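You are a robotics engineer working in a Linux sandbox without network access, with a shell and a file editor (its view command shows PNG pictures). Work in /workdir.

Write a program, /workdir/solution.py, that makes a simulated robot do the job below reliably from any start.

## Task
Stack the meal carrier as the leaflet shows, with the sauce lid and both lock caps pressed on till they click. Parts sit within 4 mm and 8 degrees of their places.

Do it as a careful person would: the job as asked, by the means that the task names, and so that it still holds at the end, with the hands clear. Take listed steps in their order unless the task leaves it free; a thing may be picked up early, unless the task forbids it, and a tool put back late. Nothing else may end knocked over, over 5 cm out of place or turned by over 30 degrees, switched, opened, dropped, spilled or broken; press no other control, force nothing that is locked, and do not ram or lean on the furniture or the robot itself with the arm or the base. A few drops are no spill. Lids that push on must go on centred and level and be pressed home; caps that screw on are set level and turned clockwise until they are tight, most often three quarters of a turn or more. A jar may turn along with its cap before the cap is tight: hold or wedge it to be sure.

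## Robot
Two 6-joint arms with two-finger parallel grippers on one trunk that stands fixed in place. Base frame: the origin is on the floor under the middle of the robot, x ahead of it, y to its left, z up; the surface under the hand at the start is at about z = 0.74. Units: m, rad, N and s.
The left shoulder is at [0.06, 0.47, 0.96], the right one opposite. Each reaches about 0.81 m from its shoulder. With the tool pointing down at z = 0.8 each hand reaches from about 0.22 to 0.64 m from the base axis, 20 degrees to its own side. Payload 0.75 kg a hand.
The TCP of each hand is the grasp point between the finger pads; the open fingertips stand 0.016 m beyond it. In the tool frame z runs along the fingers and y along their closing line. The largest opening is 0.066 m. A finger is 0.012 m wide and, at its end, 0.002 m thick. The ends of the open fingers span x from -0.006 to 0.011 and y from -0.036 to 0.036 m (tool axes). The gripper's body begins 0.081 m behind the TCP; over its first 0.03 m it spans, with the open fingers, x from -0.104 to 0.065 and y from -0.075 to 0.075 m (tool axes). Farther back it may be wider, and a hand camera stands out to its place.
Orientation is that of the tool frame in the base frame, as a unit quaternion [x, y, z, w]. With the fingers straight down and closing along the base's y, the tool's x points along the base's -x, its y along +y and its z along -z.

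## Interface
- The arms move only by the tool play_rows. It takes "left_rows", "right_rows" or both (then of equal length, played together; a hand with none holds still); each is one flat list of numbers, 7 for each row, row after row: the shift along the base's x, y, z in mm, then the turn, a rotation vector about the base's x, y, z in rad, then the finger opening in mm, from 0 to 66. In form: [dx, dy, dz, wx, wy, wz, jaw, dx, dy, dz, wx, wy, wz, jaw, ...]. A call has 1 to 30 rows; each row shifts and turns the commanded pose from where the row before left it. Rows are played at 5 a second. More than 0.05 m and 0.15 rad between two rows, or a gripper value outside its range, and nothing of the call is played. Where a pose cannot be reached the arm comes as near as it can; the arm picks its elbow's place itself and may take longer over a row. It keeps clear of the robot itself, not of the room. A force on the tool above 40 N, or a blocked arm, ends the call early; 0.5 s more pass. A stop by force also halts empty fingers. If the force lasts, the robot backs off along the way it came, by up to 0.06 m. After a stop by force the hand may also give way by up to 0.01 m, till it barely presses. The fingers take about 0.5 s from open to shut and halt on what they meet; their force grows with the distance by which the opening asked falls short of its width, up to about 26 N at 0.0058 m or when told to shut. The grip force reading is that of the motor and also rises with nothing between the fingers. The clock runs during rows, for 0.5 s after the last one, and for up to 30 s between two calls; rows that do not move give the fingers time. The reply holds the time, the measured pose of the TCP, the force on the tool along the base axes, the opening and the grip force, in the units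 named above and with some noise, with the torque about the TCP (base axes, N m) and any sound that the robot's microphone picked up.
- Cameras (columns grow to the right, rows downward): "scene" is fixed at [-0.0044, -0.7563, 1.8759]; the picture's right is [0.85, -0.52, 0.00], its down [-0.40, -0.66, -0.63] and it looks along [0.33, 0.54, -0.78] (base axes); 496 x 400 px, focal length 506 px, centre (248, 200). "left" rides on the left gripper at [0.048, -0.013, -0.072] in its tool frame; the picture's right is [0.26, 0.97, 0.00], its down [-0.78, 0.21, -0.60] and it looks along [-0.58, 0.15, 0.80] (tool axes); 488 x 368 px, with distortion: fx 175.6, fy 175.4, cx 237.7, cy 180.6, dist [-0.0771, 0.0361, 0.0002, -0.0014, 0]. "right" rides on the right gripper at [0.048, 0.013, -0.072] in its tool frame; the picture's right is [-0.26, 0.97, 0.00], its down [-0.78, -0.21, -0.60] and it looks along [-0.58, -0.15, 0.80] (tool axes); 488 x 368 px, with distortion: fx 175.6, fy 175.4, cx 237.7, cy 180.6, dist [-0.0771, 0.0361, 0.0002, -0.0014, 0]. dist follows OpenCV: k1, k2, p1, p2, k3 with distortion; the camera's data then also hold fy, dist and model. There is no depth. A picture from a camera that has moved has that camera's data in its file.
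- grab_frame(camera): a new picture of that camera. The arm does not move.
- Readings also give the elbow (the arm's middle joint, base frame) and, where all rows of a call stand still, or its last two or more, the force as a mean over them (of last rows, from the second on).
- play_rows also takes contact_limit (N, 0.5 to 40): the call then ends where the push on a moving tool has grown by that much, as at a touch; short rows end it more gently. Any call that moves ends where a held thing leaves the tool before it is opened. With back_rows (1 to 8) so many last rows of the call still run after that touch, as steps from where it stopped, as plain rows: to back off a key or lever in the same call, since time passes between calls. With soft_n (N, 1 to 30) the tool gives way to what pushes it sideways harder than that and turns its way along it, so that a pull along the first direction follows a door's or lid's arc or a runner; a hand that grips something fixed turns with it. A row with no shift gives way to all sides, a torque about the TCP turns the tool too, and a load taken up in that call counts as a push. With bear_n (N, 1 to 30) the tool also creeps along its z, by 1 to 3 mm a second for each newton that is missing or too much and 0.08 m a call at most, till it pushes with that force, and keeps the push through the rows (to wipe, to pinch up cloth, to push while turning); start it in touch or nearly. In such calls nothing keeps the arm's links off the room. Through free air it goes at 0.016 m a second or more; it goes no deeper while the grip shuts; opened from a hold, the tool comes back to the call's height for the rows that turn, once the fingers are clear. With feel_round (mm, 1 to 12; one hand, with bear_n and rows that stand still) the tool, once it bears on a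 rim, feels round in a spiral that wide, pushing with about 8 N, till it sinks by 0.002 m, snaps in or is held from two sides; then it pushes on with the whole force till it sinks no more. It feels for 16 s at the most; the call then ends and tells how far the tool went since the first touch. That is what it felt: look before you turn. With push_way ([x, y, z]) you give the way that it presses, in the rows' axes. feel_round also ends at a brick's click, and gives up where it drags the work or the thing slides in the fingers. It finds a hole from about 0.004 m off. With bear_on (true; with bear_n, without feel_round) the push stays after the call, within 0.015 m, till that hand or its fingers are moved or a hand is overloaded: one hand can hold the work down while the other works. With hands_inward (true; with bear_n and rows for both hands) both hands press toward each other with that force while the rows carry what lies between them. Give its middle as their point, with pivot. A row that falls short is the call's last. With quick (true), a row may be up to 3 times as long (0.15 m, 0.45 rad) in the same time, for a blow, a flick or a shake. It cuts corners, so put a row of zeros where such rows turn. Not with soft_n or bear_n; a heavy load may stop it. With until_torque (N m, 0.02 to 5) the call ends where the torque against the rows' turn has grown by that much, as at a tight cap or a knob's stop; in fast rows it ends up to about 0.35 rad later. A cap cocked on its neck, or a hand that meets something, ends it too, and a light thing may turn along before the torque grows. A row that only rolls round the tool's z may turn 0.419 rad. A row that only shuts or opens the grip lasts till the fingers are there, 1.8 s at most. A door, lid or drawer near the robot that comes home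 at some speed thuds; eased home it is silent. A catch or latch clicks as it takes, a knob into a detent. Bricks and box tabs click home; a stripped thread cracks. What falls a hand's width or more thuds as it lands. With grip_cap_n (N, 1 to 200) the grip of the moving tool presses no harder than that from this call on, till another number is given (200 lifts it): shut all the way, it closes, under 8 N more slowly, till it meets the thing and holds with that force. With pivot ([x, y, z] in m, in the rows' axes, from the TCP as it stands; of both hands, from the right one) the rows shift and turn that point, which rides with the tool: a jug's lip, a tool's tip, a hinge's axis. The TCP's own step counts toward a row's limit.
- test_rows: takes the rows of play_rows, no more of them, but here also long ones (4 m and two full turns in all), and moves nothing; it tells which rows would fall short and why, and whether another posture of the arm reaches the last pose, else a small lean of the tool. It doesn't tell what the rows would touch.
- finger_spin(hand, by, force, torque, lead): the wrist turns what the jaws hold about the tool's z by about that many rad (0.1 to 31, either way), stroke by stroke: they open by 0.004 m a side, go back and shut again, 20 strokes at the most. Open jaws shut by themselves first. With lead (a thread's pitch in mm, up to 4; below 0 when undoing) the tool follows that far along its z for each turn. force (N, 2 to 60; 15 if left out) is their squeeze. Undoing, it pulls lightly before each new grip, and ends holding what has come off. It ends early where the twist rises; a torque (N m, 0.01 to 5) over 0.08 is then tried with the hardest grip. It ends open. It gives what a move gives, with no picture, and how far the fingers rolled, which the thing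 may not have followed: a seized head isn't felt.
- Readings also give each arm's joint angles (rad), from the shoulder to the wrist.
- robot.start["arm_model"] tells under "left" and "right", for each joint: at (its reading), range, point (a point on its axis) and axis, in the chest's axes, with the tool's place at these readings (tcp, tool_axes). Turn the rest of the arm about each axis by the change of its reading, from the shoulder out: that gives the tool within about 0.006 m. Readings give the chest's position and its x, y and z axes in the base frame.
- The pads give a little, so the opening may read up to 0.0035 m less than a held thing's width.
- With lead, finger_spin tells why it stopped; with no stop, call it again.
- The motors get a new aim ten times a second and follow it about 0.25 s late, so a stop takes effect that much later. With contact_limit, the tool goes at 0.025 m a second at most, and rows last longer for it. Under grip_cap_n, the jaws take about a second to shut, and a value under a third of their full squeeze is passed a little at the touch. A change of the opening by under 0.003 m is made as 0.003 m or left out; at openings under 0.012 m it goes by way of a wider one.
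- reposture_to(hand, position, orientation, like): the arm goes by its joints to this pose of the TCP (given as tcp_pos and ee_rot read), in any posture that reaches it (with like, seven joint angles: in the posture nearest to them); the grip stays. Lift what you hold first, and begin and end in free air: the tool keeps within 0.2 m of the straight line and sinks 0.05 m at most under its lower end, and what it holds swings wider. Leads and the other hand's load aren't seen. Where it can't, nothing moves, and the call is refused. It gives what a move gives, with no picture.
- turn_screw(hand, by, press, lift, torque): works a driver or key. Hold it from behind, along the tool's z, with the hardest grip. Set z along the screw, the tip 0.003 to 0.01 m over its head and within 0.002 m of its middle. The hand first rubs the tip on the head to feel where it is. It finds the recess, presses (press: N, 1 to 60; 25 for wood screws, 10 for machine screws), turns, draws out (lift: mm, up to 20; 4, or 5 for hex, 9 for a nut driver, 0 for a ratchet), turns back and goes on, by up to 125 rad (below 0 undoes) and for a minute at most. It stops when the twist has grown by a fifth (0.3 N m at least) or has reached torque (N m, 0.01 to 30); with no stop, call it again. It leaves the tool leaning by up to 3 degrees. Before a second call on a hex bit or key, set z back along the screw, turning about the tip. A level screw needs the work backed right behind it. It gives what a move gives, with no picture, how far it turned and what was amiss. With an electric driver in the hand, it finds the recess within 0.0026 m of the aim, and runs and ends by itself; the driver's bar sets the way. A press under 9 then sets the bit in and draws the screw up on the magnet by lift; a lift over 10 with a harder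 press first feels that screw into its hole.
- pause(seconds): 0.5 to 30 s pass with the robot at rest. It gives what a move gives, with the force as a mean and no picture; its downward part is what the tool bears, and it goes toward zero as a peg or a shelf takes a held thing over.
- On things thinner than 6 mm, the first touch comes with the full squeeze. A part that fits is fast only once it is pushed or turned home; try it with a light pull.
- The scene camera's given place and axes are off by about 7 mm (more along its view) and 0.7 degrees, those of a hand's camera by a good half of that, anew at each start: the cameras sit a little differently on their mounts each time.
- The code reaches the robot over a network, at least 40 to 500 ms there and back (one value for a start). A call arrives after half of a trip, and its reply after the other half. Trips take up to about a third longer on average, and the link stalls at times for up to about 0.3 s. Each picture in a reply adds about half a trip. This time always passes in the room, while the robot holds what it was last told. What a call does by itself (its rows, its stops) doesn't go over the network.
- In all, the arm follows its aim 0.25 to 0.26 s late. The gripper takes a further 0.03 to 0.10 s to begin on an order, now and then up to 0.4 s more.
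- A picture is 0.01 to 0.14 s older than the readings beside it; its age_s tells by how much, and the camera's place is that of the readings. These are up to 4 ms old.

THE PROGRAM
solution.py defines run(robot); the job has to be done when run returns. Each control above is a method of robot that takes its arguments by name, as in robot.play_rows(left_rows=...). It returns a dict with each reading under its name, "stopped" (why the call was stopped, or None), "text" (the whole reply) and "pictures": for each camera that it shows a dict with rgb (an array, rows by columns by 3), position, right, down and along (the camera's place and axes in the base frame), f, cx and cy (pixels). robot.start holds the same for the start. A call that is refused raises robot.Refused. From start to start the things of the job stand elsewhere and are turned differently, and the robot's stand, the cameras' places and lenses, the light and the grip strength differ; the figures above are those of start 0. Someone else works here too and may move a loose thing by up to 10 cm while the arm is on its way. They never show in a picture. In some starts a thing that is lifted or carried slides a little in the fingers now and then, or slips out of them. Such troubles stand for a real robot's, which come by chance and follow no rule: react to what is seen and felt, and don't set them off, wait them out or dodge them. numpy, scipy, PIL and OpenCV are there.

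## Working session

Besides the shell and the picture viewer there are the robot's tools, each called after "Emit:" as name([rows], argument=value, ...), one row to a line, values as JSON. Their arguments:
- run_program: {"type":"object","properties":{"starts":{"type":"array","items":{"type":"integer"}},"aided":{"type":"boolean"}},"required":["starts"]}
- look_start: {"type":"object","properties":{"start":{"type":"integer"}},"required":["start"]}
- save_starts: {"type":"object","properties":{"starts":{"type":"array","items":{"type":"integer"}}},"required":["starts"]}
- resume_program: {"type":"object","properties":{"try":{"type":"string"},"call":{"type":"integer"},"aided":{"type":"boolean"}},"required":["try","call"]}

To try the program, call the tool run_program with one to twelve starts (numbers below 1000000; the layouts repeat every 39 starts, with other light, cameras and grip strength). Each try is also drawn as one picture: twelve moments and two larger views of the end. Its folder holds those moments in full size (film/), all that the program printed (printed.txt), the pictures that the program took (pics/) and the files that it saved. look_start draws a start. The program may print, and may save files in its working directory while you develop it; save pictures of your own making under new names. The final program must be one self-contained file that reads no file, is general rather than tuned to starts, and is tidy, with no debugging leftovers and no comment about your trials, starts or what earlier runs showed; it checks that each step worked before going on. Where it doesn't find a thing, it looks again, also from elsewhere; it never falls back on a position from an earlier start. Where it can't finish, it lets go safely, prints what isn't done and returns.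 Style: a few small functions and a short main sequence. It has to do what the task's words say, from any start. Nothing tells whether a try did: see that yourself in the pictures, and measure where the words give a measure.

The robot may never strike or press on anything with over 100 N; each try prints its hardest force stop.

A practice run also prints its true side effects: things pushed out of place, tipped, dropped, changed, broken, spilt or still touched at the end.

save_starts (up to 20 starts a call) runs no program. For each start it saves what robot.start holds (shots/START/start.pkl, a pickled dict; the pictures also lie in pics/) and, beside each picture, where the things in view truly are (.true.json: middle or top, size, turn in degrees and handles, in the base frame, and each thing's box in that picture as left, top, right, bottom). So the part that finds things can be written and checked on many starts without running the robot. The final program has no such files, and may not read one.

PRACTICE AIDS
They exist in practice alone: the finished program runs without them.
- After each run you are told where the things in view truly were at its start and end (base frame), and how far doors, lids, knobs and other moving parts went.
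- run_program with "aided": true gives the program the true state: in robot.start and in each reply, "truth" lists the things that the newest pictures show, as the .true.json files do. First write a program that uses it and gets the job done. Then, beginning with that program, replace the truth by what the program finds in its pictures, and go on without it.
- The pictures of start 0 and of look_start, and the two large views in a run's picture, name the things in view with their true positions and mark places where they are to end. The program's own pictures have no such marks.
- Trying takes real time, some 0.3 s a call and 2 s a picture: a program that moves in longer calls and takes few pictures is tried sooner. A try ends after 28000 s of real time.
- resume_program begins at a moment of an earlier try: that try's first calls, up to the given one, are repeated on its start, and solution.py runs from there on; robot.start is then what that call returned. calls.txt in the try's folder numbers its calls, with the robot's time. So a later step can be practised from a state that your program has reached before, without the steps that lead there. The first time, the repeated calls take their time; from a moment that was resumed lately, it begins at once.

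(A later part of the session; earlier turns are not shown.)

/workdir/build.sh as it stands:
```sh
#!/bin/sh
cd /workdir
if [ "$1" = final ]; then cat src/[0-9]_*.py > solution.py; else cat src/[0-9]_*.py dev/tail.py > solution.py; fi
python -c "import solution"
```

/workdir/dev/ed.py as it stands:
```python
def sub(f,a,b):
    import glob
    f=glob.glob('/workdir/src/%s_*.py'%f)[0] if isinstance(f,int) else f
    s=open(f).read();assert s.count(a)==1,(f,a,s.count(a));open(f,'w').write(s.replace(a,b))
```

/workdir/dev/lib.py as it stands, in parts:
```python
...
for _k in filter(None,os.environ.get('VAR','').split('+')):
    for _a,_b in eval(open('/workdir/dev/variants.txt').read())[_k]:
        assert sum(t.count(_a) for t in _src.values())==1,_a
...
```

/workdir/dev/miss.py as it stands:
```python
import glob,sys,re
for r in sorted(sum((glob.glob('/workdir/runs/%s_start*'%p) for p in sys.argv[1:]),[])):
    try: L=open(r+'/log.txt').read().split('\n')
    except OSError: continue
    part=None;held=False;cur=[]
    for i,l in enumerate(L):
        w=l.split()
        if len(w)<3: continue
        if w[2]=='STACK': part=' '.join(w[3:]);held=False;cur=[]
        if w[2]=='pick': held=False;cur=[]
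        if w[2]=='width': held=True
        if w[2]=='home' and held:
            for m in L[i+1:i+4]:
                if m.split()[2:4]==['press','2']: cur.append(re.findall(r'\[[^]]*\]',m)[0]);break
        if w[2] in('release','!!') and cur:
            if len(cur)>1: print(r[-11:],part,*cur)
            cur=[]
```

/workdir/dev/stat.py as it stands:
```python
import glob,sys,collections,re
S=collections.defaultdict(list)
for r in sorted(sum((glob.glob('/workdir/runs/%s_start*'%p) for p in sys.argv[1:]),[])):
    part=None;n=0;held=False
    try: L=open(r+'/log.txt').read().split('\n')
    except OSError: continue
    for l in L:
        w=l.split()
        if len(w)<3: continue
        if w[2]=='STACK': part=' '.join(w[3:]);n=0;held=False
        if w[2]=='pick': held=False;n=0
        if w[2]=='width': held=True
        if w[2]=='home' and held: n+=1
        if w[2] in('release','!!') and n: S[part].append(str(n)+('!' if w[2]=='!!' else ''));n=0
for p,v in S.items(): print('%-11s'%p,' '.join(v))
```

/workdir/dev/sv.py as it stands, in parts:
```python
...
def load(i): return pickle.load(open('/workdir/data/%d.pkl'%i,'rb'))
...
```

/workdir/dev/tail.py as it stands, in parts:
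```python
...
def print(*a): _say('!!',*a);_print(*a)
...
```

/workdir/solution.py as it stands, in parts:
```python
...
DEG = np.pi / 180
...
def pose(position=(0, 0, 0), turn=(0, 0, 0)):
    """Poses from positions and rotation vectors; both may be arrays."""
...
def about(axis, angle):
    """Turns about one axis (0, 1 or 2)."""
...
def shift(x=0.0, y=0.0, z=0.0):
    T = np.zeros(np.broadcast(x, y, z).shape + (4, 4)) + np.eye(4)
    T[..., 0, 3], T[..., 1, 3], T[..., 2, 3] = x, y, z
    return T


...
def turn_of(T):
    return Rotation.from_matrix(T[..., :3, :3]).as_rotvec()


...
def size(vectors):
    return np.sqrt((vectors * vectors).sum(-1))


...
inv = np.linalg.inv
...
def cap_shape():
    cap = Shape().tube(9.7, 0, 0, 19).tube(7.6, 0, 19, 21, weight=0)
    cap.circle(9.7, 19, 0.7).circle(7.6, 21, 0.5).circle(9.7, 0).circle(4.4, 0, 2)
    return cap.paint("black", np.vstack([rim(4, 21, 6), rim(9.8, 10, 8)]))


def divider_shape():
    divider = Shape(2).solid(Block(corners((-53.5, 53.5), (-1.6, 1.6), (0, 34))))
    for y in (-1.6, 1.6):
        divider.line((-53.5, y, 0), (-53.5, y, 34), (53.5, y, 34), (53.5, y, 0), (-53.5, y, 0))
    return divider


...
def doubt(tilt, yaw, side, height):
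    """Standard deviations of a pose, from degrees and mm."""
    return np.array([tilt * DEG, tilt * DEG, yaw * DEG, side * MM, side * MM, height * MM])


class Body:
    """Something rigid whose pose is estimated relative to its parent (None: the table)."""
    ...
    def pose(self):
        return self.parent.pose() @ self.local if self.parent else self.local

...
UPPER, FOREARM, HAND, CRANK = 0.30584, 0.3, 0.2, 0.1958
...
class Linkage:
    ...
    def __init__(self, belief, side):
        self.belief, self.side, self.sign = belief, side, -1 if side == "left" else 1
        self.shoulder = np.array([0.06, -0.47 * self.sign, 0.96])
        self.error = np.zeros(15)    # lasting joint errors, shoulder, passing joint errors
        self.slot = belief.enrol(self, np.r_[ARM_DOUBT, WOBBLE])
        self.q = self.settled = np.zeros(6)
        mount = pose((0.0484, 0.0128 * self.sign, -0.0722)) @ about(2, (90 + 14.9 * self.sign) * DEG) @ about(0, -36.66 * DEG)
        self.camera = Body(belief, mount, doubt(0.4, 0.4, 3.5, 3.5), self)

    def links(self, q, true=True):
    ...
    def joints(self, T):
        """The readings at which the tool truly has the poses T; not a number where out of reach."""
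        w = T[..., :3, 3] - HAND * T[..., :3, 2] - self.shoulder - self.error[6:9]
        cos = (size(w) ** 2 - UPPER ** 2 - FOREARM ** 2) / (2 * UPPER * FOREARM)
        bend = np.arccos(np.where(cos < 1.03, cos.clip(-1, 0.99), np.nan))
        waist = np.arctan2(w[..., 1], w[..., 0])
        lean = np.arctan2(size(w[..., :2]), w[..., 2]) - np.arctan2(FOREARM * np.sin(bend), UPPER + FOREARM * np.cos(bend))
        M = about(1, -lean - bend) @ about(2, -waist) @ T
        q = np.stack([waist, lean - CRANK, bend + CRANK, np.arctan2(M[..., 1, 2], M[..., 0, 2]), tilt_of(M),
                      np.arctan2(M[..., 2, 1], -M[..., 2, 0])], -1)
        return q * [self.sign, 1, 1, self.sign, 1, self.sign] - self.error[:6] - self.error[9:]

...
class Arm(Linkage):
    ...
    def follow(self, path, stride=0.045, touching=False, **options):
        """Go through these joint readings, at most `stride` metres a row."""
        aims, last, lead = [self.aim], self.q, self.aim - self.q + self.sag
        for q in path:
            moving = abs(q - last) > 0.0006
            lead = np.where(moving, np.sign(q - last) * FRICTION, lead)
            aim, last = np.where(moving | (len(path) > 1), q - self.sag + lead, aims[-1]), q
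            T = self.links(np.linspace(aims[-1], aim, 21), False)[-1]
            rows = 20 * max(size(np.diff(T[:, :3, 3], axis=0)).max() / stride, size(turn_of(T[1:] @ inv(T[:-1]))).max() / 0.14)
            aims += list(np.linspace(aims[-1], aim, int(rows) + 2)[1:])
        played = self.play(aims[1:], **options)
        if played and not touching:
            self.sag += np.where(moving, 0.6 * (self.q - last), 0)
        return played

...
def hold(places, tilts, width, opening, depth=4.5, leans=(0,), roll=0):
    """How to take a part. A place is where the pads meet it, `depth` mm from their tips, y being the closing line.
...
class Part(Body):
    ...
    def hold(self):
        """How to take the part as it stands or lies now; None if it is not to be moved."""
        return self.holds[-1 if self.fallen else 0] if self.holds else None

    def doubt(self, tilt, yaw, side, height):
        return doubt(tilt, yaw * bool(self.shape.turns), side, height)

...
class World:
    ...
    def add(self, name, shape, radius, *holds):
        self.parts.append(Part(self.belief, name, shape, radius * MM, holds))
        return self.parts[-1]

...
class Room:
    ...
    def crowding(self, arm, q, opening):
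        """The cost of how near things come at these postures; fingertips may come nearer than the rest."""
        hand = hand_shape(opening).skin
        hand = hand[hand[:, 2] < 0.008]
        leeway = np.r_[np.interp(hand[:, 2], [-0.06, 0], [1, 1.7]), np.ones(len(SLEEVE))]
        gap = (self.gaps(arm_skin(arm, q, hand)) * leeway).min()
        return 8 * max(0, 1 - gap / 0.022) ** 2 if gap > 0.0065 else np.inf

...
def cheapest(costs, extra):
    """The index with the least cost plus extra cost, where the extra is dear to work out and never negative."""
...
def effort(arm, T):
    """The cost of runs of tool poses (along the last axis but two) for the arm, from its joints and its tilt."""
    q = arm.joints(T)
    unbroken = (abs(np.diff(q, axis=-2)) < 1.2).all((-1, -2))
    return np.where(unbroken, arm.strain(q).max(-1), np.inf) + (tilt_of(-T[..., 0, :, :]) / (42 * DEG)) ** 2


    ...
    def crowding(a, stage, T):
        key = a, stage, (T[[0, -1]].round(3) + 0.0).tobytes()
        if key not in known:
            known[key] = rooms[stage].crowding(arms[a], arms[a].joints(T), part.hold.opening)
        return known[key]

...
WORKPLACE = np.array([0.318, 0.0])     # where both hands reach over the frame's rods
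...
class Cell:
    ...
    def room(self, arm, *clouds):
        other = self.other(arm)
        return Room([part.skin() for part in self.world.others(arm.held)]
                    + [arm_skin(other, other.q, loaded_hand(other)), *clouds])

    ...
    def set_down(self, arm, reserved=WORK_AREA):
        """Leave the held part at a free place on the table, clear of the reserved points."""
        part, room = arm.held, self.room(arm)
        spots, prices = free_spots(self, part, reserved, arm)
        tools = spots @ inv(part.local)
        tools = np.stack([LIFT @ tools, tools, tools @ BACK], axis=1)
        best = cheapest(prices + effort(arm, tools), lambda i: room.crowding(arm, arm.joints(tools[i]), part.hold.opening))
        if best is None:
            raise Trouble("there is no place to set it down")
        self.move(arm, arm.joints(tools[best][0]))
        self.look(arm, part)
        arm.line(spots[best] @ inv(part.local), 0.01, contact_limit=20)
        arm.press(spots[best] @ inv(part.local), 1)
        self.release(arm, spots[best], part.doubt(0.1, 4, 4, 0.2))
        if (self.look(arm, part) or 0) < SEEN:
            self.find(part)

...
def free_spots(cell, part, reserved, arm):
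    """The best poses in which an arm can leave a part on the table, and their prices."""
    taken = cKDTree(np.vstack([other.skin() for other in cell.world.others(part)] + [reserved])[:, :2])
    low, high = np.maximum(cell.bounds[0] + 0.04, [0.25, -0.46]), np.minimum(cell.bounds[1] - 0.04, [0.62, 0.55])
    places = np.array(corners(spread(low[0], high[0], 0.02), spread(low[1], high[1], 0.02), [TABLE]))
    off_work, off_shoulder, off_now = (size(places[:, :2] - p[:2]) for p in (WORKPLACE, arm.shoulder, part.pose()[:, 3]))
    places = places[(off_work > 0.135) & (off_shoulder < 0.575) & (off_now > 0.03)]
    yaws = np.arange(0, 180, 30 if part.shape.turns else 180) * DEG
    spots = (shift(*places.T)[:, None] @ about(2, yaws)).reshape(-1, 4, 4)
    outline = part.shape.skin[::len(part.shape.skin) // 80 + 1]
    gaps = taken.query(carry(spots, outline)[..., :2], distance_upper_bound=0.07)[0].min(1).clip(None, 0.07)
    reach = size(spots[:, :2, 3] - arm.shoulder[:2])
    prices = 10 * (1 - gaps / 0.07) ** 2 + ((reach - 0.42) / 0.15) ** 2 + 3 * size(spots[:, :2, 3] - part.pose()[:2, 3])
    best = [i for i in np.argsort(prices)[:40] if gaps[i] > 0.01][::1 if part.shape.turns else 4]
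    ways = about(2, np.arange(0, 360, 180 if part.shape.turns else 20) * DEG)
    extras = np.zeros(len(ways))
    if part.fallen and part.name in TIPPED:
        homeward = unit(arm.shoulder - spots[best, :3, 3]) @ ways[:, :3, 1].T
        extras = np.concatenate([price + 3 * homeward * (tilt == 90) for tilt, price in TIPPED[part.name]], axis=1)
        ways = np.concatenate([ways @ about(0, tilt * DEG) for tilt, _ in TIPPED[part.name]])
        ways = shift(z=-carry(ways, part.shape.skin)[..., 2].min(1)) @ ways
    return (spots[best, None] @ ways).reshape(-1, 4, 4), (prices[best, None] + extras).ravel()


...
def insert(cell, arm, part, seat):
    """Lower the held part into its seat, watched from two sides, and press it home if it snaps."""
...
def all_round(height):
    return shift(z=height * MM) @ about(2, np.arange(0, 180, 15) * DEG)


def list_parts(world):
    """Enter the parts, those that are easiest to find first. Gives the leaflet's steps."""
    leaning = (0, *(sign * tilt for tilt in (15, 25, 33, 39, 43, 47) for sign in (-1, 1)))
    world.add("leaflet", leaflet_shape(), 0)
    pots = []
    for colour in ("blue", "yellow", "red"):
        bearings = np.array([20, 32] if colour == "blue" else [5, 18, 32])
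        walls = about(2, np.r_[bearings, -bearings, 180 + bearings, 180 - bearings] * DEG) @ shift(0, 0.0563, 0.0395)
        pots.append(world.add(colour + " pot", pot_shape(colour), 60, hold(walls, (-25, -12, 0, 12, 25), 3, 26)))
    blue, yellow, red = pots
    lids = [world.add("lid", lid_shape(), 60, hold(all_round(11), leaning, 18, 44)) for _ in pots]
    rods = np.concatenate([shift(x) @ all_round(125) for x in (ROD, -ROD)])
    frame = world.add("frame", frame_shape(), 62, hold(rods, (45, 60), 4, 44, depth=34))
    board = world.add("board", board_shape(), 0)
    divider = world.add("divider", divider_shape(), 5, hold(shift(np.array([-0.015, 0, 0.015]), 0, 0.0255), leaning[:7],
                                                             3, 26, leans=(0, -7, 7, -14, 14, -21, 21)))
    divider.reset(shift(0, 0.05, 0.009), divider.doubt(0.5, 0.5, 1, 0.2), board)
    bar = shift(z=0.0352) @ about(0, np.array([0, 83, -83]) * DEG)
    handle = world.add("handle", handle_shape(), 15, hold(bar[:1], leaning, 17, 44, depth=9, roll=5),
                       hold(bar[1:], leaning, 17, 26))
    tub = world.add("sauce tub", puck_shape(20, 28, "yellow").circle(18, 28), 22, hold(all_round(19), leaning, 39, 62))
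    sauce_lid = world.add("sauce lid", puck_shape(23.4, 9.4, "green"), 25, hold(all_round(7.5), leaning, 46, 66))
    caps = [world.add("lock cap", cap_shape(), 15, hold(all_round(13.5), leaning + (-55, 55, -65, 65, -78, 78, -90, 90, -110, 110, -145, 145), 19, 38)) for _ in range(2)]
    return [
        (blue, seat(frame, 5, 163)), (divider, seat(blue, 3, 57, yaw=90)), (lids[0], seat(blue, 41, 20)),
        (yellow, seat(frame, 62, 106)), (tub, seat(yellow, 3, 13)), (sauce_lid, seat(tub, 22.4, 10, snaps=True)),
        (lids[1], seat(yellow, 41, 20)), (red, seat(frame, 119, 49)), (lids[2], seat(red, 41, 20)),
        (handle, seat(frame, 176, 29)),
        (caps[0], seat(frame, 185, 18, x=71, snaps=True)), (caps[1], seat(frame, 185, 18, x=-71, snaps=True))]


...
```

```bash
cd /workdir && python - <<'E'
import sys; sys.path.insert(0,'/workdir/dev')
from ed import sub
sub(4,'''        mount = pose((0.0484, 0.0128 * self.sign, -0.0722)) @ about(2, (90 + 14.9 * self.sign) * DEG) @ about(0, -36.66 * DEG)
        self.camera = Body(belief, mount, doubt(0.4, 0.4, 3.5, 3.5), self)
''','''        gaze = about(2, (90 + 14.9 * self.sign) * DEG) @ about(0, -36.66 * DEG)
        self.camera = Body(belief, shift(0.0484, 0.0128 * self.sign, -0.0722) @ gaze, doubt(0.4, 0.4, 3.5, 3.5), self)
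''')
sub(4,'''        lean = np.arctan2(size(w[..., :2]), w[..., 2]) - np.arctan2(FOREARM * np.sin(bend), UPPER + FOREARM * np.cos(bend))
''','''        lean = np.arctan2(size(w[..., :2]), w[..., 2]) - np.arctan2(np.sin(bend), UPPER / FOREARM + np.cos(bend))
''')
sub(4,'''            rows = 20 * max(size(np.diff(T[:, :3, 3], axis=0)).max() / stride, size(turn_of(T[1:] @ inv(T[:-1]))).max() / 0.14)
''','''            shifts, turns = size(np.diff(T[:, :3, 3], axis=0)), size(turn_of(T[1:] @ inv(T[:-1])))
            rows = 20 * max(shifts.max() / stride, turns.max() / 0.14)
''')
sub(7,'''        best = cheapest(prices + effort(arm, tools), lambda i: room.crowding(arm, arm.joints(tools[i]), part.hold.opening))
''','''        best = cheapest(prices + effort(arm, tools),
                        lambda i: room.crowding(arm, arm.joints(tools[i]), part.hold.opening))
''')
sub(7,'''    off_work, off_shoulder, off_now = (size(places[:, :2] - p[:2]) for p in (WORKPLACE, arm.shoulder, part.pose()[:, 3]))
    places = places[(off_work > 0.135) & (off_shoulder < 0.575) & (off_now > 0.03)]
''','''    to_work, to_shoulder, to_part = (size(places[:, :2] - p[:2]) for p in (WORKPLACE, arm.shoulder, part.pose()[:, 3]))
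    places = places[(to_work > 0.135) & (to_shoulder < 0.575) & (to_part > 0.03)]
''')
sub(8,'''    caps = [world.add("lock cap", cap_shape(), 15, hold(all_round(13.5), leaning + (-55, 55, -65, 65, -78, 78, -90, 90, -110, 110, -145, 145), 19, 38)) for _ in range(2)]
''','''    any_way = leaning + either_way(55, 65, 78, 90, 110, 145)
    caps = [world.add("lock cap", cap_shape(), 15, hold(all_round(13.5), any_way, 19, 38)) for _ in range(2)]
''')
sub(8,'''    leaning = (0, *(sign * tilt for tilt in (15, 25, 33, 39, 43, 47) for sign in (-1, 1)))
''','''    leaning = (0,) + either_way(15, 25, 33, 39, 43, 47)
''')
sub(8,'''def list_parts(world):''','''def either_way(*tilts):
    return tuple(sign * tilt for tilt in tilts for sign in (-1, 1))


def list_parts(world):''')
sub(8,'''    divider = world.add("divider", divider_shape(), 5, hold(shift(np.array([-0.015, 0, 0.015]), 0, 0.0255), leaning[:7],
                                                             3, 26, leans=(0, -7, 7, -14, 14, -21, 21)))
''','''    top = shift(np.array([-0.015, 0, 0.015]), 0, 0.0255)
    leans = (0,) + either_way(7, 14, 21)
    divider = world.add("divider", divider_shape(), 5, hold(top, leaning[:7], 3, 26, leans=leans))
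''')
E
awk 'length>120 {print FILENAME": "FNR": "length}' src/*.py; ./build.sh; python -m pyflakes solution.py 2>&1 | head
```

```text
python3.13: No module named pyflakes
```

Emit:
run_program(starts=[139,140,142,145,152,153,160,162,171], aided=true)

```text
start 139: the program ran to its end; ended at 845 s after 522 calls; force stops 0; side effects: none; picture: runs/032_start139/film.png
truly, at the start (base frame, m): carrier frame middle [0.486, 0.032, 0.839], turned -96.0 degrees; blue carrier pot middle [0.35, 0.232, 0.767], turned -87.0 degrees; yellow carrier pot middle [0.537, 0.26, 0.767], turned -90.0 degrees; red carrier pot middle [0.324, 0.436, 0.767], turned -142.0 degrees; carrier lid middle [0.296, -0.124, 0.748], turned -88.0 degrees; carrier lid middle [0.508, -0.139, 0.748], turned -84.0 degrees; carrier lid middle [0.292, -0.294, 0.748], turned -164.0 degrees; pot divider middle [0.535, -0.31, 0.766], turned -90.0 degrees; sauce tub middle [0.631, -0.224, 0.754], turned 62.0 degrees; carrier handle middle [0.339, 0.035, 0.762], turned -78.0 degrees; sauce lid middle [0.417, -0.256, 0.754], turned -92.0 degrees; lock cap middle [0.415, -0.088, 0.75], turned 97.0 degrees; lock cap middle [0.411, -0.378, 0.759], turned -123.0 degrees; drying board middle [0.485, -0.31, 0.751], turned -90.0 degrees
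truly, at the end (base frame, m): carrier frame middle [0.32, 0.013, 0.839], turned -160.0 degrees; blue carrier pot middle [0.321, 0.012, 0.772], turned -160.0 degrees; yellow carrier pot middle [0.32, 0.012, 0.829], turned -160.0 degrees; red carrier pot middle [0.321, 0.013, 0.886], turned 21.0 degrees; carrier lid middle [0.319, 0.012, 0.851], turned -128.0 degrees; carrier lid middle [0.321, 0.013, 0.908], turned -16.0 degrees; carrier lid middle [0.321, 0.011, 0.794], turned 96.0 degrees; carrier handle middle [0.32, 0.013, 0.938], turned -160.0 degrees; lock cap middle [0.387, 0.037, 0.935], turned -3.0 degrees; lock cap middle [0.254, -0.011, 0.935], turned 15.0 degrees; white pizza box lid flap middle [0.4, -0.625, 0.741], turned to 0.0 degrees (shut 90.0, open 0.0); drying board middle [0.485, -0.31, 0.751], turned -90.0 degrees; white pizza box left lid wing middle [0.304, -0.722, 0.741], turned to 0.0 degrees (shut 90.0, open 0.0); white pizza box lid middle [0.4, -0.726, 0.741], turned to 0.0 degrees (shut 90.0, open 0.0)
truly, parts that move: white pizza box lid flap turns from 90 (shut) to 0 (open) degrees: 0 at the start, 0 to 0 on the way, 0 at the end; white pizza box left lid wing turns from 90 (shut) to 0 (open) degrees: 0 at the start, 0 to 0 on the way, 0 at the end; white pizza box right lid wing turns from 90 (shut) to 0 (open) degrees: 0 at the start, 0 to 0 on the way, 0 at the end; white pizza box lid turns from 90 (shut) to 0 (open) degrees: 0 at the start, 0 to 0 on the way, 0 at the end
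blue pot: it is not where it was

start 140: the program ran to its end; ended at 962 s after 567 calls; force stops 0; side effects: none; picture: runs/032_start140/film.png
truly, at the start (base frame, m): carrier frame middle [0.584, 0.091, 0.839], turned -3.0 degrees; blue carrier pot middle [0.368, 0.314, 0.767], turned -180.0 degrees; yellow carrier pot middle [0.554, 0.302, 0.767], turned -103.0 degrees; red carrier pot middle [0.461, 0.49, 0.767], turned 165.0 degrees; carrier lid middle [0.35, -0.075, 0.748], turned -82.0 degrees; carrier lid middle [0.563, -0.085, 0.748], turned 0.0 degrees; carrier lid middle [0.33, -0.233, 0.748], turned -87.0 degrees; pot divider middle [0.585, -0.26, 0.766], turned -90.0 degrees; sauce tub middle [0.363, -0.377, 0.754], turned 29.0 degrees; carrier handle middle [0.383, 0.102, 0.762], turned -116.0 degrees; sauce lid middle [0.697, -0.223, 0.745], turned 9.0 degrees; lock cap middle [0.464, -0.052, 0.75], turned 72.0 degrees; lock cap middle [0.666, -0.313, 0.75], turned -53.0 degrees
truly, at the end (base frame, m): carrier frame middle [0.315, -0.001, 0.839], turned 5.0 degrees; blue carrier pot middle [0.315, -0.002, 0.772], turned -175.0 degrees; yellow carrier pot middle [0.316, -0.002, 0.829], turned -175.0 degrees; red carrier pot middle [0.315, -0.001, 0.886], turned 5.0 degrees; carrier lid middle [0.315, -0.002, 0.794], turned -63.0 degrees; carrier lid middle [0.316, -0.001, 0.908], turned 79.0 degrees; carrier lid middle [0.315, -0.002, 0.851], turned -172.0 degrees; carrier handle middle [0.315, -0.001, 0.938], turned -175.0 degrees; lock cap middle [0.386, 0.005, 0.935], turned 43.0 degrees; lock cap middle [0.244, -0.007, 0.935], turned -19.0 degrees; white pizza box lid flap middle [0.45, -0.575, 0.741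], turned to 0.0 degrees (shut 90.0, open 0.0); white pizza box left lid wing middle [0.354, -0.672, 0.741], turned to 0.0 degrees (shut 90.0, open 0.0); white pizza box lid middle [0.45, -0.675, 0.741], turned to 0.0 degrees (shut 90.0, open 0.0); drying board middle [0.534, -0.26, 0.751], turned -90.0 degrees
truly, parts that move: white pizza box lid flap turns from 90 (shut) to 0 (open) degrees: 0 at the start, 0 to 0 on the way, 0 at the end; white pizza box left lid wing turns from 90 (shut) to 0 (open) degrees: 0 at the start, 0 to 0 on the way, 0 at the end; white pizza box lid turns from 90 (shut) to 0 (open) degrees: 0 at the start, 0 to 0 on the way, 0 at the end; white pizza box right lid wing turns from 90 (shut) to 0 (open) degrees: 0 at the start, 0 to 0 on the way, 0 at the end

start 142: the program ran to its end; ended at 1198 s after 549 calls; force stops 0; side effects: none; picture: runs/032_start142/film.png
truly, at the start (base frame, m): carrier frame middle [0.355, 0.026, 0.839], turned -93.0 degrees; blue carrier pot middle [0.333, 0.222, 0.767], turned 91.0 degrees; yellow carrier pot middle [0.477, 0.234, 0.767], turned -84.0 degrees; red carrier pot middle [0.441, 0.446, 0.767], turned 108.0 degrees; carrier lid middle [0.318, -0.148, 0.748], turned -86.0 degrees; carrier lid middle [0.49, -0.135, 0.748], turned -90.0 degrees; carrier lid middle [0.306, -0.33, 0.748], turned 175.0 degrees; pot divider middle [0.527, -0.295, 0.766], turned -89.0 degrees; sauce tub middle [0.591, -0.016, 0.754], turned -139.0 degrees; carrier handle middle [0.507, 0.032, 0.762], turned -83.0 degrees; sauce lid middle [0.71, -0.198, 0.745], turned 172.0 degrees; lock cap middle [0.612, -0.329, 0.75], turned -64.0 degrees; lock cap middle [0.477, -0.346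, 0.759], turned 122.0 degrees; drying board middle [0.477, -0.295, 0.751], turned -89.0 degrees
truly, at the end (base frame, m): carrier frame middle [0.324, 0.012, 0.839], turned -66.0 degrees; blue carrier pot middle [0.323, 0.011, 0.772], turned -66.0 degrees; yellow carrier pot middle [0.325, 0.012, 0.829], turned -66.0 degrees; red carrier pot middle [0.324, 0.012, 0.886], turned -66.0 degrees; carrier lid middle [0.325, 0.012, 0.851], turned 148.0 degrees; carrier lid middle [0.322, 0.012, 0.794], turned -155.0 degrees; carrier lid middle [0.324, 0.012, 0.908], turned 80.0 degrees; carrier handle middle [0.324, 0.011, 0.938], turned -66.0 degrees; lock cap middle [0.353, -0.053, 0.935], turned 20.0 degrees; lock cap middle [0.295, 0.076, 0.935], turned -47.0 degrees; white pizza box lid flap middle [0.4, -0.625, 0.741], turned to 0.0 degrees (shut 90.0, open 0.0); drying board middle [0.476, -0.295, 0.751], turned -89.0 degrees; white pizza box left lid wing middle [0.304, -0.722, 0.741], turned to 0.0 degrees (shut 90.0, open 0.0); white pizza box lid middle [0.4, -0.726, 0.741], turned to 0.0 degrees (shut 90.0, open 0.0)
truly, parts that move: white pizza box lid flap turns from 90 (shut) to 0 (open) degrees: 0 at the start, 0 to 0 on the way, 0 at the end; white pizza box left lid wing turns from 90 (shut) to 0 (open) degrees: 0 at the start, 0 to 0 on the way, 0 at the end; white pizza box lid turns from 90 (shut) to 0 (open) degrees: 0 at the start, 0 to 0 on the way, 0 at the end; white pizza box right lid wing turns from 90 (shut) to 0 (open) degrees: 0 at the start, 0 to 0 on the way, 0 at the end

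start 145: the program ran to its end; ended at 1051 s after 499 calls; force stops 0; side effects: none; picture: runs/032_start145/film.png
truly, at the start (base frame, m): carrier frame middle [0.564, 0.003, 0.839], turned 2.0 degrees; blue carrier pot middle [0.333, 0.185, 0.767], turned -89.0 degrees; yellow carrier pot middle [0.547, 0.18, 0.767], turned -152.0 degrees; red carrier pot middle [0.462, 0.355, 0.767], turned -180.0 degrees; carrier lid middle [0.345, -0.233, 0.748], turned -105.0 degrees; carrier lid middle [0.526, -0.147, 0.748], turned 179.0 degrees; carrier lid middle [0.357, -0.39, 0.748], turned -82.0 degrees; pot divider middle [0.573, -0.357, 0.766], turned -92.0 degrees; sauce tub middle [0.772, -0.339, 0.754], turned 114.0 degrees; carrier handle middle [0.393, -0.018, 0.762], turned -106.0 degrees; sauce lid middle [0.653, -0.487, 0.745], turned 65.0 degrees; lock cap middle [0.631, -0.174, 0.75], turned 1.0 degrees; drying board middle [0.523, -0.355, 0.751], turned -92.0 degrees
truly, at the end (base frame, m): carrier frame middle [0.323, 0.004, 0.839], turned 4.0 degrees; blue carrier pot middle [0.323, 0.003, 0.772], turned 4.0 degrees; yellow carrier pot middle [0.323, 0.005, 0.829], turned -176.0 degrees; red carrier pot middle [0.323, 0.004, 0.886], turned 4.0 degrees; carrier lid middle [0.323, 0.005, 0.851], turned 168.0 degrees; carrier lid middle [0.323, 0.004, 0.908], turned -176.0 degrees; carrier lid middle [0.323, 0.002, 0.794], turned -168.0 degrees; carrier handle middle [0.322, 0.004, 0.938], turned 4.0 degrees; lock cap middle [0.252, -0.001, 0.935], turned 161.0 degrees; lock cap middle [0.394, 0.009, 0.935], turned -24.0 degrees; drying board middle [0.522, -0.355, 0.751], turned -92.0 degrees; white pizza box lid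 flap middle [0.45, -0.675, 0.741], turned to 0.0 degrees (shut 90.0, open 0.0)
truly, parts that move: white pizza box lid flap turns from 90 (shut) to 0 (open) degrees: 0 at the start, 0 to 0 on the way, 0 at the end; white pizza box lid turns from 90 (shut) to 0 (open) degrees: 0 at the start, 0 to 0 on the way, 0 at the end; white pizza box right lid wing turns from 90 (shut) to 0 (open) degrees: 0 at the start, 0 to 0 on the way, 0 at the end; white pizza box left lid wing turns from 90 (shut) to 0 (open) degrees: 0 at the start, 0 to 0 on the way, 0 at the end

start 152: the program ran to its end; ended at 1094 s after 601 calls; force stops 0; side effects: none; picture: runs/032_start152/film.png
truly, at the start (base frame, m): carrier frame middle [0.51, -0.01, 0.839], turned -90.0 degrees; blue carrier pot middle [0.424, 0.178, 0.767], turned -89.0 degrees; yellow carrier pot middle [0.614, 0.181, 0.767], turned 176.0 degrees; red carrier pot middle [0.544, 0.381, 0.767], turned -43.0 degrees; carrier lid middle [0.388, -0.178, 0.748], turned 89.0 degrees; carrier lid middle [0.611, -0.184, 0.748], turned -76.0 degrees; carrier lid middle [0.361, -0.439, 0.748], turned 174.0 degrees; pot divider middle [0.585, -0.36, 0.766], turned -90.0 degrees; sauce tub middle [0.516, -0.335, 0.763], turned 178.0 degrees; carrier handle middle [0.304, 0.016, 0.762], turned -84.0 degrees; sauce lid middle [0.685, -0.36, 0.745], turned 10.0 degrees; lock cap middle [0.526, -0.51, 0.75], turned 58.0 degrees; lock cap middle [0.527, -0.452, 0.749], turned -179.0 degrees; drying board middle [0.535, -0.36, 0.751], turned -90.0 degrees
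truly, at the end (base frame, m): carrier frame middle [0.31, 0.008, 0.839], turned -19.0 degrees; blue carrier pot middle [0.311, 0.008, 0.772], turned -19.0 degrees; yellow carrier pot middle [0.311, 0.007, 0.829], turned 161.0 degrees; red carrier pot middle [0.311, 0.007, 0.886], turned 161.0 degrees; carrier lid middle [0.31, 0.007, 0.908], turned -171.0 degrees; carrier lid middle [0.31, 0.007, 0.851], turned -35.0 degrees; carrier lid middle [0.311, 0.008, 0.794], turned -24.0 degrees; carrier handle middle [0.311, 0.007, 0.938], turned 161.0 degrees; lock cap middle [0.243, 0.031, 0.935], turned 175.0 degrees; lock cap middle [0.377, -0.016, 0.935], turned 30.0 degrees; drying board middle [0.535, -0.36, 0.751], turned -90.0 degrees; white pizza box lid flap middle [0.45, -0.675, 0.741], turned to 0.0 degrees (shut 90.0, open 0.0)
truly, parts that move: white pizza box lid flap turns from 90 (shut) to 0 (open) degrees: 0 at the start, 0 to 0 on the way, 0 at the end; white pizza box right lid wing turns from 90 (shut) to 0 (open) degrees: 0 at the start, 0 to 0 on the way, 0 at the end; white pizza box lid turns from 90 (shut) to 0 (open) degrees: 0 at the start, 0 to 0 on the way, 0 at the end; white pizza box left lid wing turns from 90 (shut) to 0 (open) degrees: 0 at the start, 0 to 0 on the way, 0 at the end

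start 153: the program ran to its end; ended at 960 s after 536 calls; force stops 0; side effects: none; picture: runs/032_start153/film.png
truly, at the start (base frame, m): carrier frame middle [0.487, 0.053, 0.839], turned -1.0 degrees; blue carrier pot middle [0.402, 0.239, 0.767], turned -90.0 degrees; yellow carrier pot middle [0.589, 0.232, 0.767], turned -87.0 degrees; red carrier pot middle [0.45, 0.41, 0.767], turned -4.0 degrees; carrier lid middle [0.342, -0.128, 0.748], turned 176.0 degrees; carrier lid middle [0.492, -0.102, 0.748], turned -78.0 degrees; carrier lid middle [0.345, -0.271, 0.748], turned -94.0 degrees; pot divider middle [0.59, -0.301, 0.766], turned -92.0 degrees; sauce tub middle [0.638, -0.242, 0.759], turned 164.0 degrees; carrier handle middle [0.303, 0.098, 0.762], turned -90.0 degrees; sauce lid middle [0.408, -0.415, 0.745], turned -29.0 degrees; lock cap middle [0.626, -0.434, 0.75], turned 73.0 degrees; lock cap middle [0.604, -0.067, 0.75], turned -16.0 degrees
truly, at the end (base frame, m): carrier frame middle [0.307, -0.001, 0.839], turned 9.0 degrees; blue carrier pot middle [0.307, -0.002, 0.772], turned 9.0 degrees; yellow carrier pot middle [0.307, -0.002, 0.829], turned -171.0 degrees; red carrier pot middle [0.306, -0.002, 0.886], turned -171.0 degrees; carrier lid middle [0.306, -0.003, 0.794], turned 124.0 degrees; carrier lid middle [0.307, -0.002, 0.851], turned -69.0 degrees; carrier lid middle [0.305, -0.002, 0.908], turned 170.0 degrees; carrier handle middle [0.307, -0.002, 0.938], turned 9.0 degrees; lock cap middle [0.237, -0.013, 0.935], turned 111.0 degrees; lock cap middle [0.377, 0.011, 0.935], turned -38.0 degrees; white pizza box lid flap middle [0.45, -0.625, 0.741], turned to 0.0 degrees (shut 90.0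, open 0.0); drying board middle [0.542, -0.299, 0.751], turned -92.0 degrees; white pizza box left lid wing middle [0.354, -0.722, 0.741], turned to 0.0 degrees (shut 90.0, open 0.0); white pizza box lid middle [0.45, -0.726, 0.741], turned to 0.0 degrees (shut 90.0, open 0.0)
truly, parts that move: white pizza box lid flap turns from 90 (shut) to 0 (open) degrees: 0 at the start, 0 to 0 on the way, 0 at the end; white pizza box left lid wing turns from 90 (shut) to 0 (open) degrees: 0 at the start, 0 to 0 on the way, 0 at the end; white pizza box lid turns from 90 (shut) to 0 (open) degrees: 0 at the start, 0 to 0 on the way, 0 at the end; white pizza box right lid wing turns from 90 (shut) to 0 (open) degrees: 0 at the start, 0 to 0 on the way, 0 at the end
handle: it is not where it was

start 160: the program ran to its end; ended at 1037 s after 569 calls; force stops 0; side effects: none; picture: runs/032_start160/film.png
truly, at the start (base frame, m): carrier frame middle [0.487, -0.078, 0.839], turned -74.0 degrees; blue carrier pot middle [0.333, 0.13, 0.767], turned -81.0 degrees; yellow carrier pot middle [0.554, 0.139, 0.767], turned -170.0 degrees; red carrier pot middle [0.4, 0.351, 0.767], turned 86.0 degrees; carrier lid middle [0.322, -0.232, 0.748], turned -88.0 degrees; carrier lid middle [0.464, -0.256, 0.748], turned -178.0 degrees; carrier lid middle [0.316, -0.397, 0.748], turned -92.0 degrees; pot divider middle [0.535, -0.41, 0.766], turned -90.0 degrees; sauce tub middle [0.701, -0.37, 0.754], turned -106.0 degrees; carrier handle middle [0.291, -0.07, 0.762], turned 114.0 degrees; sauce lid middle [0.58, -0.225, 0.745], turned 150.0 degrees; lock cap middle [0.62, -0.344, 0.75], turned 163.0 degrees; lock cap middle [0.349, -0.537, 0.75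], turned -135.0 degrees; drying board middle [0.485, -0.41, 0.751], turned -90.0 degrees
truly, at the end (base frame, m): carrier frame middle [0.327, -0.001, 0.839], turned -24.0 degrees; blue carrier pot middle [0.327, -0.002, 0.772], turned 156.0 degrees; yellow carrier pot middle [0.327, -0.002, 0.829], turned 156.0 degrees; red carrier pot middle [0.327, -0.001, 0.886], turned 155.0 degrees; carrier lid middle [0.327, 0.0, 0.908], turned 144.0 degrees; carrier lid middle [0.327, -0.002, 0.851], turned -172.0 degrees; carrier lid middle [0.327, -0.001, 0.794], turned 64.0 degrees; carrier handle middle [0.326, -0.001, 0.938], turned -24.0 degrees; lock cap middle [0.391, -0.03, 0.935], turned -90.0 degrees; lock cap middle [0.262, 0.028, 0.935], turned 5.0 degrees; drying board middle [0.487, -0.41, 0.751], turned -90.0 degrees; white pizza box lid flap middle [0.4, -0.725, 0.741], turned to 0.0 degrees (shut 90.0, open 0.0)
truly, parts that move: white pizza box lid flap turns from 90 (shut) to 0 (open) degrees: 0 at the start, 0 to 0 on the way, 0 at the end; white pizza box right lid wing turns from 90 (shut) to 0 (open) degrees: 0 at the start, 0 to 0 on the way, 0 at the end; white pizza box left lid wing turns from 90 (shut) to 0 (open) degrees: 0 at the start, 0 to 0 on the way, 0 at the end; white pizza box lid turns from 90 (shut) to 0 (open) degrees: 0 at the start, 0 to 0 on the way, 0 at the end
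yellow pot: it slipped out of the fingers

start 162: the program ran to its end; ended at 998 s after 547 calls; force stops 0; side effects: none; picture: runs/032_start162/film.png
truly, at the start (base frame, m): carrier frame middle [0.497, -0.049, 0.839], turned -89.0 degrees; blue carrier pot middle [0.45, 0.163, 0.767], turned -95.0 degrees; yellow carrier pot middle [0.604, 0.178, 0.767], turned 85.0 degrees; red carrier pot middle [0.458, 0.362, 0.767], turned -11.0 degrees; carrier lid middle [0.355, -0.218, 0.748], turned -78.0 degrees; carrier lid middle [0.638, -0.036, 0.748], turned -179.0 degrees; carrier lid middle [0.334, -0.373, 0.748], turned -177.0 degrees; pot divider middle [0.664, -0.353, 0.766], turned -93.0 degrees; sauce tub middle [0.548, -0.484, 0.754], turned 134.0 degrees; carrier handle middle [0.331, 0.046, 0.762], turned 76.0 degrees; sauce lid middle [0.586, -0.187, 0.745], turned 31.0 degrees; lock cap middle [0.481, -0.312, 0.75], turned -100.0 degrees; lock cap middle [0.461, -0.371, 0.75], turned 125.0 degrees; drying board middle [0.614, -0.35, 0.751], turned -93.0 degrees
truly, at the end (base frame, m): carrier frame middle [0.325, 0.007, 0.839], turned -17.0 degrees; blue carrier pot middle [0.324, 0.007, 0.772], turned -17.0 degrees; yellow carrier pot middle [0.326, 0.008, 0.829], turned -17.0 degrees; red carrier pot middle [0.326, 0.008, 0.886], turned 163.0 degrees; carrier lid middle [0.323, 0.007, 0.794], turned -109.0 degrees; carrier lid middle [0.326, 0.009, 0.908], turned -121.0 degrees; carrier lid middle [0.326, 0.009, 0.851], turned -15.0 degrees; carrier handle middle [0.326, 0.007, 0.938], turned 163.0 degrees; lock cap middle [0.257, 0.028, 0.935], turned 4.0 degrees; lock cap middle [0.393, -0.014, 0.935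], turned -129.0 degrees; white pizza box lid flap middle [0.45, -0.675, 0.741], turned to 0.0 degrees (shut 90.0, open 0.0); drying board middle [0.615, -0.349, 0.751], turned -95.0 degrees
truly, parts that move: white pizza box lid flap turns from 90 (shut) to 0 (open) degrees: 0 at the start, 0 to 0 on the way, 0 at the end; white pizza box right lid wing turns from 90 (shut) to 0 (open) degrees: 0 at the start, 0 to 0 on the way, 0 at the end; white pizza box left lid wing turns from 90 (shut) to 0 (open) degrees: 0 at the start, 0 to 0 on the way, 0 at the end; white pizza box lid turns from 90 (shut) to 0 (open) degrees: 0 at the start, 0 to 0 on the way, 0 at the end

start 171: the program ran to its end; ended at 1111 s after 573 calls; force stops 0; side effects: none; picture: runs/032_start171/film.png
truly, at the start (base frame, m): carrier frame middle [0.52, -0.065, 0.839], turned -30.0 degrees; blue carrier pot middle [0.411, 0.143, 0.767], turned -99.0 degrees; yellow carrier pot middle [0.638, 0.146, 0.767], turned -94.0 degrees; red carrier pot middle [0.454, 0.337, 0.767], turned 19.0 degrees; carrier lid middle [0.344, -0.255, 0.748], turned -90.0 degrees; carrier lid middle [0.536, -0.236, 0.748], turned -89.0 degrees; carrier lid middle [0.364, -0.425, 0.748], turned -89.0 degrees; pot divider middle [0.581, -0.394, 0.766], turned -92.0 degrees; sauce tub middle [0.58, -0.534, 0.754], turned -86.0 degrees; carrier handle middle [0.383, -0.058, 0.762], turned -95.0 degrees; sauce lid middle [0.743, -0.302, 0.745], turned -72.0 degrees; lock cap middle [0.679, -0.211, 0.75], turned 35.0 degrees; lock cap middle [0.47, -0.464, 0.759], turned -46.0 degrees; drying board middle [0.531, -0.393, 0.751], turned -92.0 degrees
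truly, at the end (base frame, m): carrier frame middle [0.323, 0.0, 0.839], turned -13.0 degrees; blue carrier pot middle [0.324, 0.0, 0.772], turned -13.0 degrees; yellow carrier pot middle [0.324, 0.0, 0.829], turned 167.0 degrees; red carrier pot middle [0.323, -0.001, 0.886], turned 167.0 degrees; carrier lid middle [0.324, 0.0, 0.851], turned 17.0 degrees; carrier lid middle [0.324, 0.001, 0.794], turned 155.0 degrees; carrier lid middle [0.324, -0.001, 0.908], turned -162.0 degrees; carrier handle middle [0.322, 0.0, 0.938], turned -12.0 degrees; lock cap middle [0.253, 0.015, 0.935], turned 67.0 degrees; lock cap middle [0.392, -0.016, 0.935], turned -153.0 degrees; drying board middle [0.532, -0.393, 0.751], turned -92.0 degrees; white pizza box lid flap middle [0.45, -0.725, 0.741], turned to 0.0 degrees (shut 90.0, open 0.0)
truly, parts that move: white pizza box lid flap turns from 90 (shut) to 0 (open) degrees: 0 at the start, 0 to 0 on the way, 0 at the end; white pizza box right lid wing turns from 90 (shut) to 0 (open) degrees: 0 at the start, 0 to 0 on the way, 0 at the end; white pizza box lid turns from 90 (shut) to 0 (open) degrees: 0 at the start, 0 to 0 on the way, 0 at the end; white pizza box left lid wing turns from 90 (shut) to 0 (open) degrees: 0 at the start, 0 to 0 on the way, 0 at the end
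lid: the frame is not where it was
```

```bash
cd /workdir; for r in runs/032_*; do echo $r snaps $(grep -c snap $r/log.txt) $(tail -1 $r/log.txt) $(grep -c "heard: .*\(thud\|crack\)" $r/log.txt); done; python dev/stat.py 032; ls runs/032_start139; python dev/miss.py 032
```

```text
runs/032_start139 snaps 3 522 845.2 end cpu 227 0
runs/032_start140 snaps 3 567 961.9 end cpu 225 0
runs/032_start142 snaps 3 549 1197.3 end cpu 228 0
runs/032_start145 snaps 3 499 1051.2 end cpu 210 0
runs/032_start152 snaps 3 601 1093.8 end cpu 271 0
runs/032_start153 snaps 3 536 960.0 end cpu 225 0
runs/032_start160 snaps 3 569 1036.5 end cpu 221 0
runs/032_start162 snaps 3 547 997.9 end cpu 221 0
runs/032_start171 snaps 3 573 1111.1 end cpu 222 0
blue pot    1 1 1 1 1 1 1 1 1
divider     1 1 1 1 1 1 1 1 1
lid         1 1 1 1 1 1 1 1 1 1 1 1 1 1 1 1 1 1 1 1 1 3 1 1 1! 1 1 1
yellow pot  1 1 1 1 1 1 2 2 1
sauce tub   1 1 1 1 1 1 1 1 1
sauce lid   1 1 1 1 1 1 2 1 1
red pot     1 1 1 1 1 1 1 1 1
handle      1 1 3 1 1 1 1 1 2
lock cap    1 1 1 1 1 1 1 1 1 1 1 1 1 1 2 1 1 1
calls.txt
film
film.png
log.pkl
log.txt
pics
printed.txt
solution.py
32_start142 handle [0.4 -0.1 -2.4] [0.7 5.9 -18.9] [1.0 0.4 0.3]
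32_start160 yellow pot [-0.6 -0.1 -3.3] [-0.4 -0.5 -1.9]
32_start160 sauce lid [-1.7 -1.3 -4.5] [-0.3 0.6 -0.2]
32_start162 lid [-1.6 -1.9 -4.7] [-2.1 0.9 -8.1] [-0.4 -1.5 -1.7]
32_start162 yellow pot [0.6 2.3 -2.6] [-1.2 -0.2 -0.4]
32_start162 lock cap [-3.5 -2.3 -10.2] [-0.2 0.4 -1.1]
32_start171 handle [3.7 -4.7 -10.0] [-0.5 0.4 -1.2]
```

View /workdir/runs/032_start160/film.png

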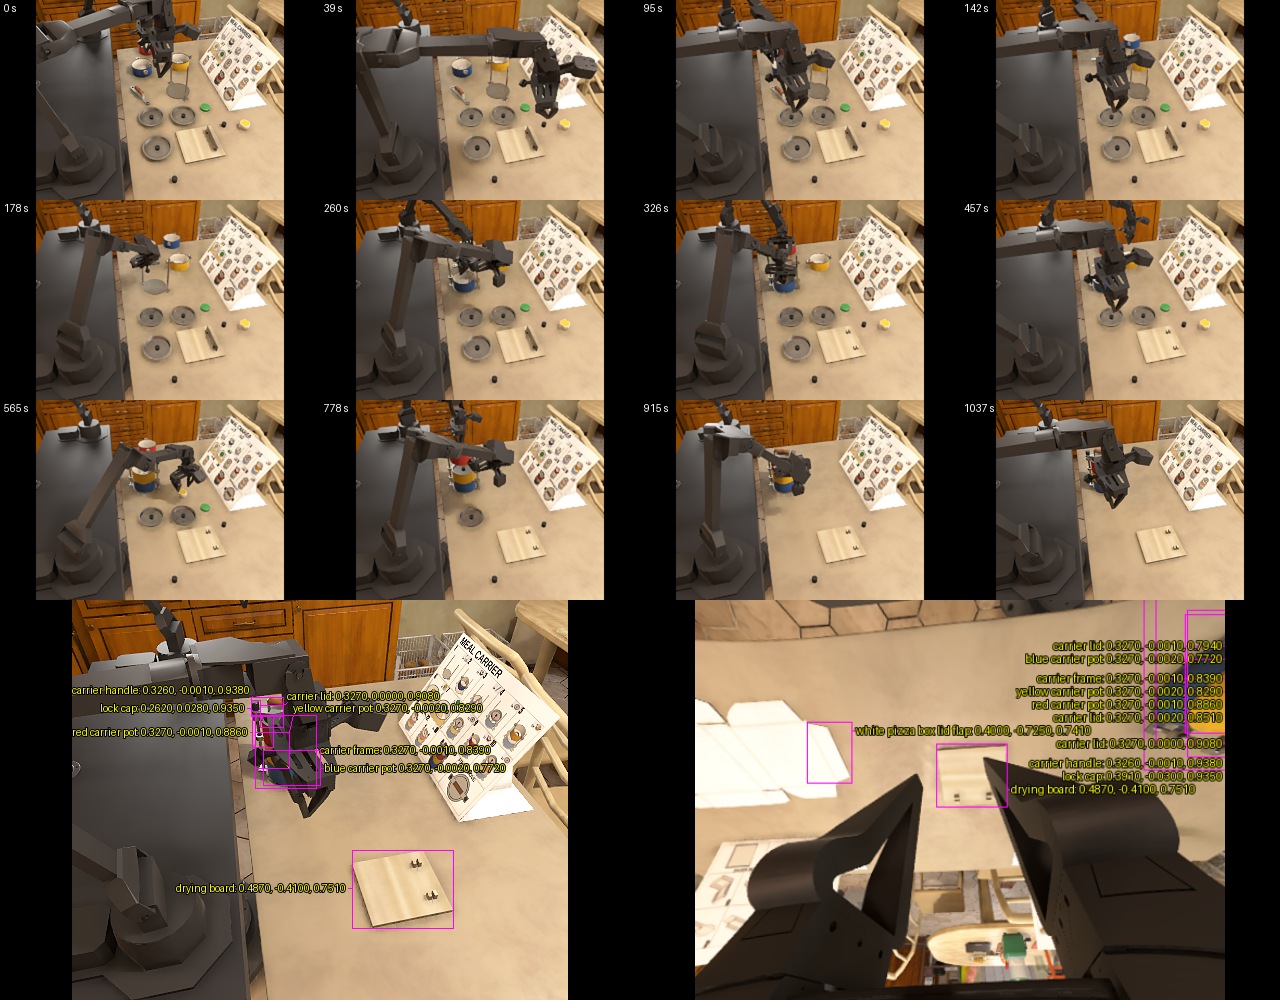

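```bash
cd /workdir && cat > dev/inner.py <<'E'
import glob,sys,pickle,numpy as np
for r in sorted(sum((glob.glob('/workdir/runs/%s_start*'%p) for p in sys.argv[1:]),[])):
    L=pickle.load(open(r+'/log.pkl','rb'));last={}
    for e in L:
        if e[0]=='call' and e[4].get('truth'):
            t={x['name']:x for x in e[4]['truth']}
            for a,b in(('pot divider','blue carrier pot'),('sauce tub','yellow carrier pot'),('sauce lid','sauce tub')):
                if a in t and b in t: last[a]=(e[1],np.subtract(t[a]['centre'],t[b]['centre'])*1000,(t[a]['yaw']-t[b]['yaw'])%180,t[a]['tilt'])
    print(r[-8:],*['| %s @%d %s y%.0f t%.0f'%(a[-7:],n,d.round(1),y if 'div' in a else 0,t) for a,(n,d,y,t) in sorted(last.items())])
E
python dev/inner.py 029 032
```

```text
_start26 | divider @564 [ 1.  1. -7.] y90 t0 | uce lid @564 [ 0.  0. 13.] y0 t0 | uce tub @564 [  0.   0. -10.] y0 t0
_start28 | divider @579 [ 0.  2. -7.] y90 t0 | uce lid @579 [ 0.  0. 13.] y0 t0 | uce tub @579 [  0.  -1. -10.] y0 t0
_start29 | divider @510 [ 1.  2. -7.] y91 t0 | uce lid @510 [ 0.  0. 13.] y0 t0 | uce tub @510 [  0.  -1. -10.] y0 t0
_start30 | divider @540 [ 0.  1. -7.] y90 t0 | uce lid @540 [ 0.  0. 13.] y0 t0 | uce tub @540 [  0.   0. -10.] y0 t0
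_start32 | divider @503 [ 0.  0. -7.] y90 t0 | uce lid @503 [ 0.  0. 13.] y0 t0 | uce tub @503 [  0.   0. -10.] y0 t0
_start33 | divider @600 [ 0.  0. -7.] y90 t0 | uce lid @600 [ 0.  0. 13.] y0 t0 | uce tub @600 [  0.   1. -10.] y0 t0
_start34 | divider @608 [-1.  0. -7.] y90 t0 | uce lid @608 [ 0.  0. 13.] y0 t0 | uce tub @608 [  1.   0. -10.] y0 t0
_start37 | divider @580 [ 0.  0. -7.] y90 t0 | uce lid @580 [ 0.  0. 13.] y0 t0 | uce tub @580 [  0.   0. -10.] y0 t0
_start38 | divider @585 [ 0.  1. -7.] y90 t0 | uce lid @397 [ 0.  0. 13.] y0 t0 | uce tub @585 [  0.  -1. -10.] y0 t0
start139 | divider @522 [ 0. -1. -7.] y90 t0 | uce lid @522 [ 0.  0. 13.] y0 t0 | uce tub @522 [  0.   0. -10.] y0 t0
start140 | divider @567 [ 0. -1. -7.] y89 t0 | uce lid @567 [ 0.  0. 13.] y0 t0 | uce tub @567 [  0.   1. -10.] y0 t0
start142 | divider @549 [ 0.  0. -7.] y91 t0 | uce lid @549 [ 0.  0. 13.] y0 t0 | uce tub @549 [  0.   1. -10.] y0 t0
start145 | divider @499 [ 0.  1. -7.] y89 t0 | uce lid @499 [ 0.  0. 13.] y0 t0 | uce tub @499 [  1.   0. -10.] y0 t0
start152 | divider @601 [ 0.  0. -7.] y89 t0 | uce lid @601 [ 0.  0. 13.] y0 t0 | uce tub @601 [  0.   0. -10.] y0 t0
start153 | divider @536 [ 0.  1. -7.] y90 t0 | uce lid @536 [ 0.  0. 13.] y0 t0 | uce tub @536 [  0.   0. -10.] y0 t0
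start160 | divider @569 [ 0.  0. -7.] y90 t0 | uce lid @569 [ 0.  0. 13.] y0 t0 | uce tub @569 [  0.   0. -10.] y0 t0
start162 | divider @547 [ 0.  0. -7.] y89 t0 | uce lid @547 [ 0.  0. 13.] y0 t0 | uce tub @547 [  0.   1. -10.] y0 t0
start171 | divider @573 [ 0.  1. -7.] y90 t0 | uce lid @573 [ 0.  0. 13.] y0 t0 | uce tub @573 [  0.   0. -10.] y0 t0
```

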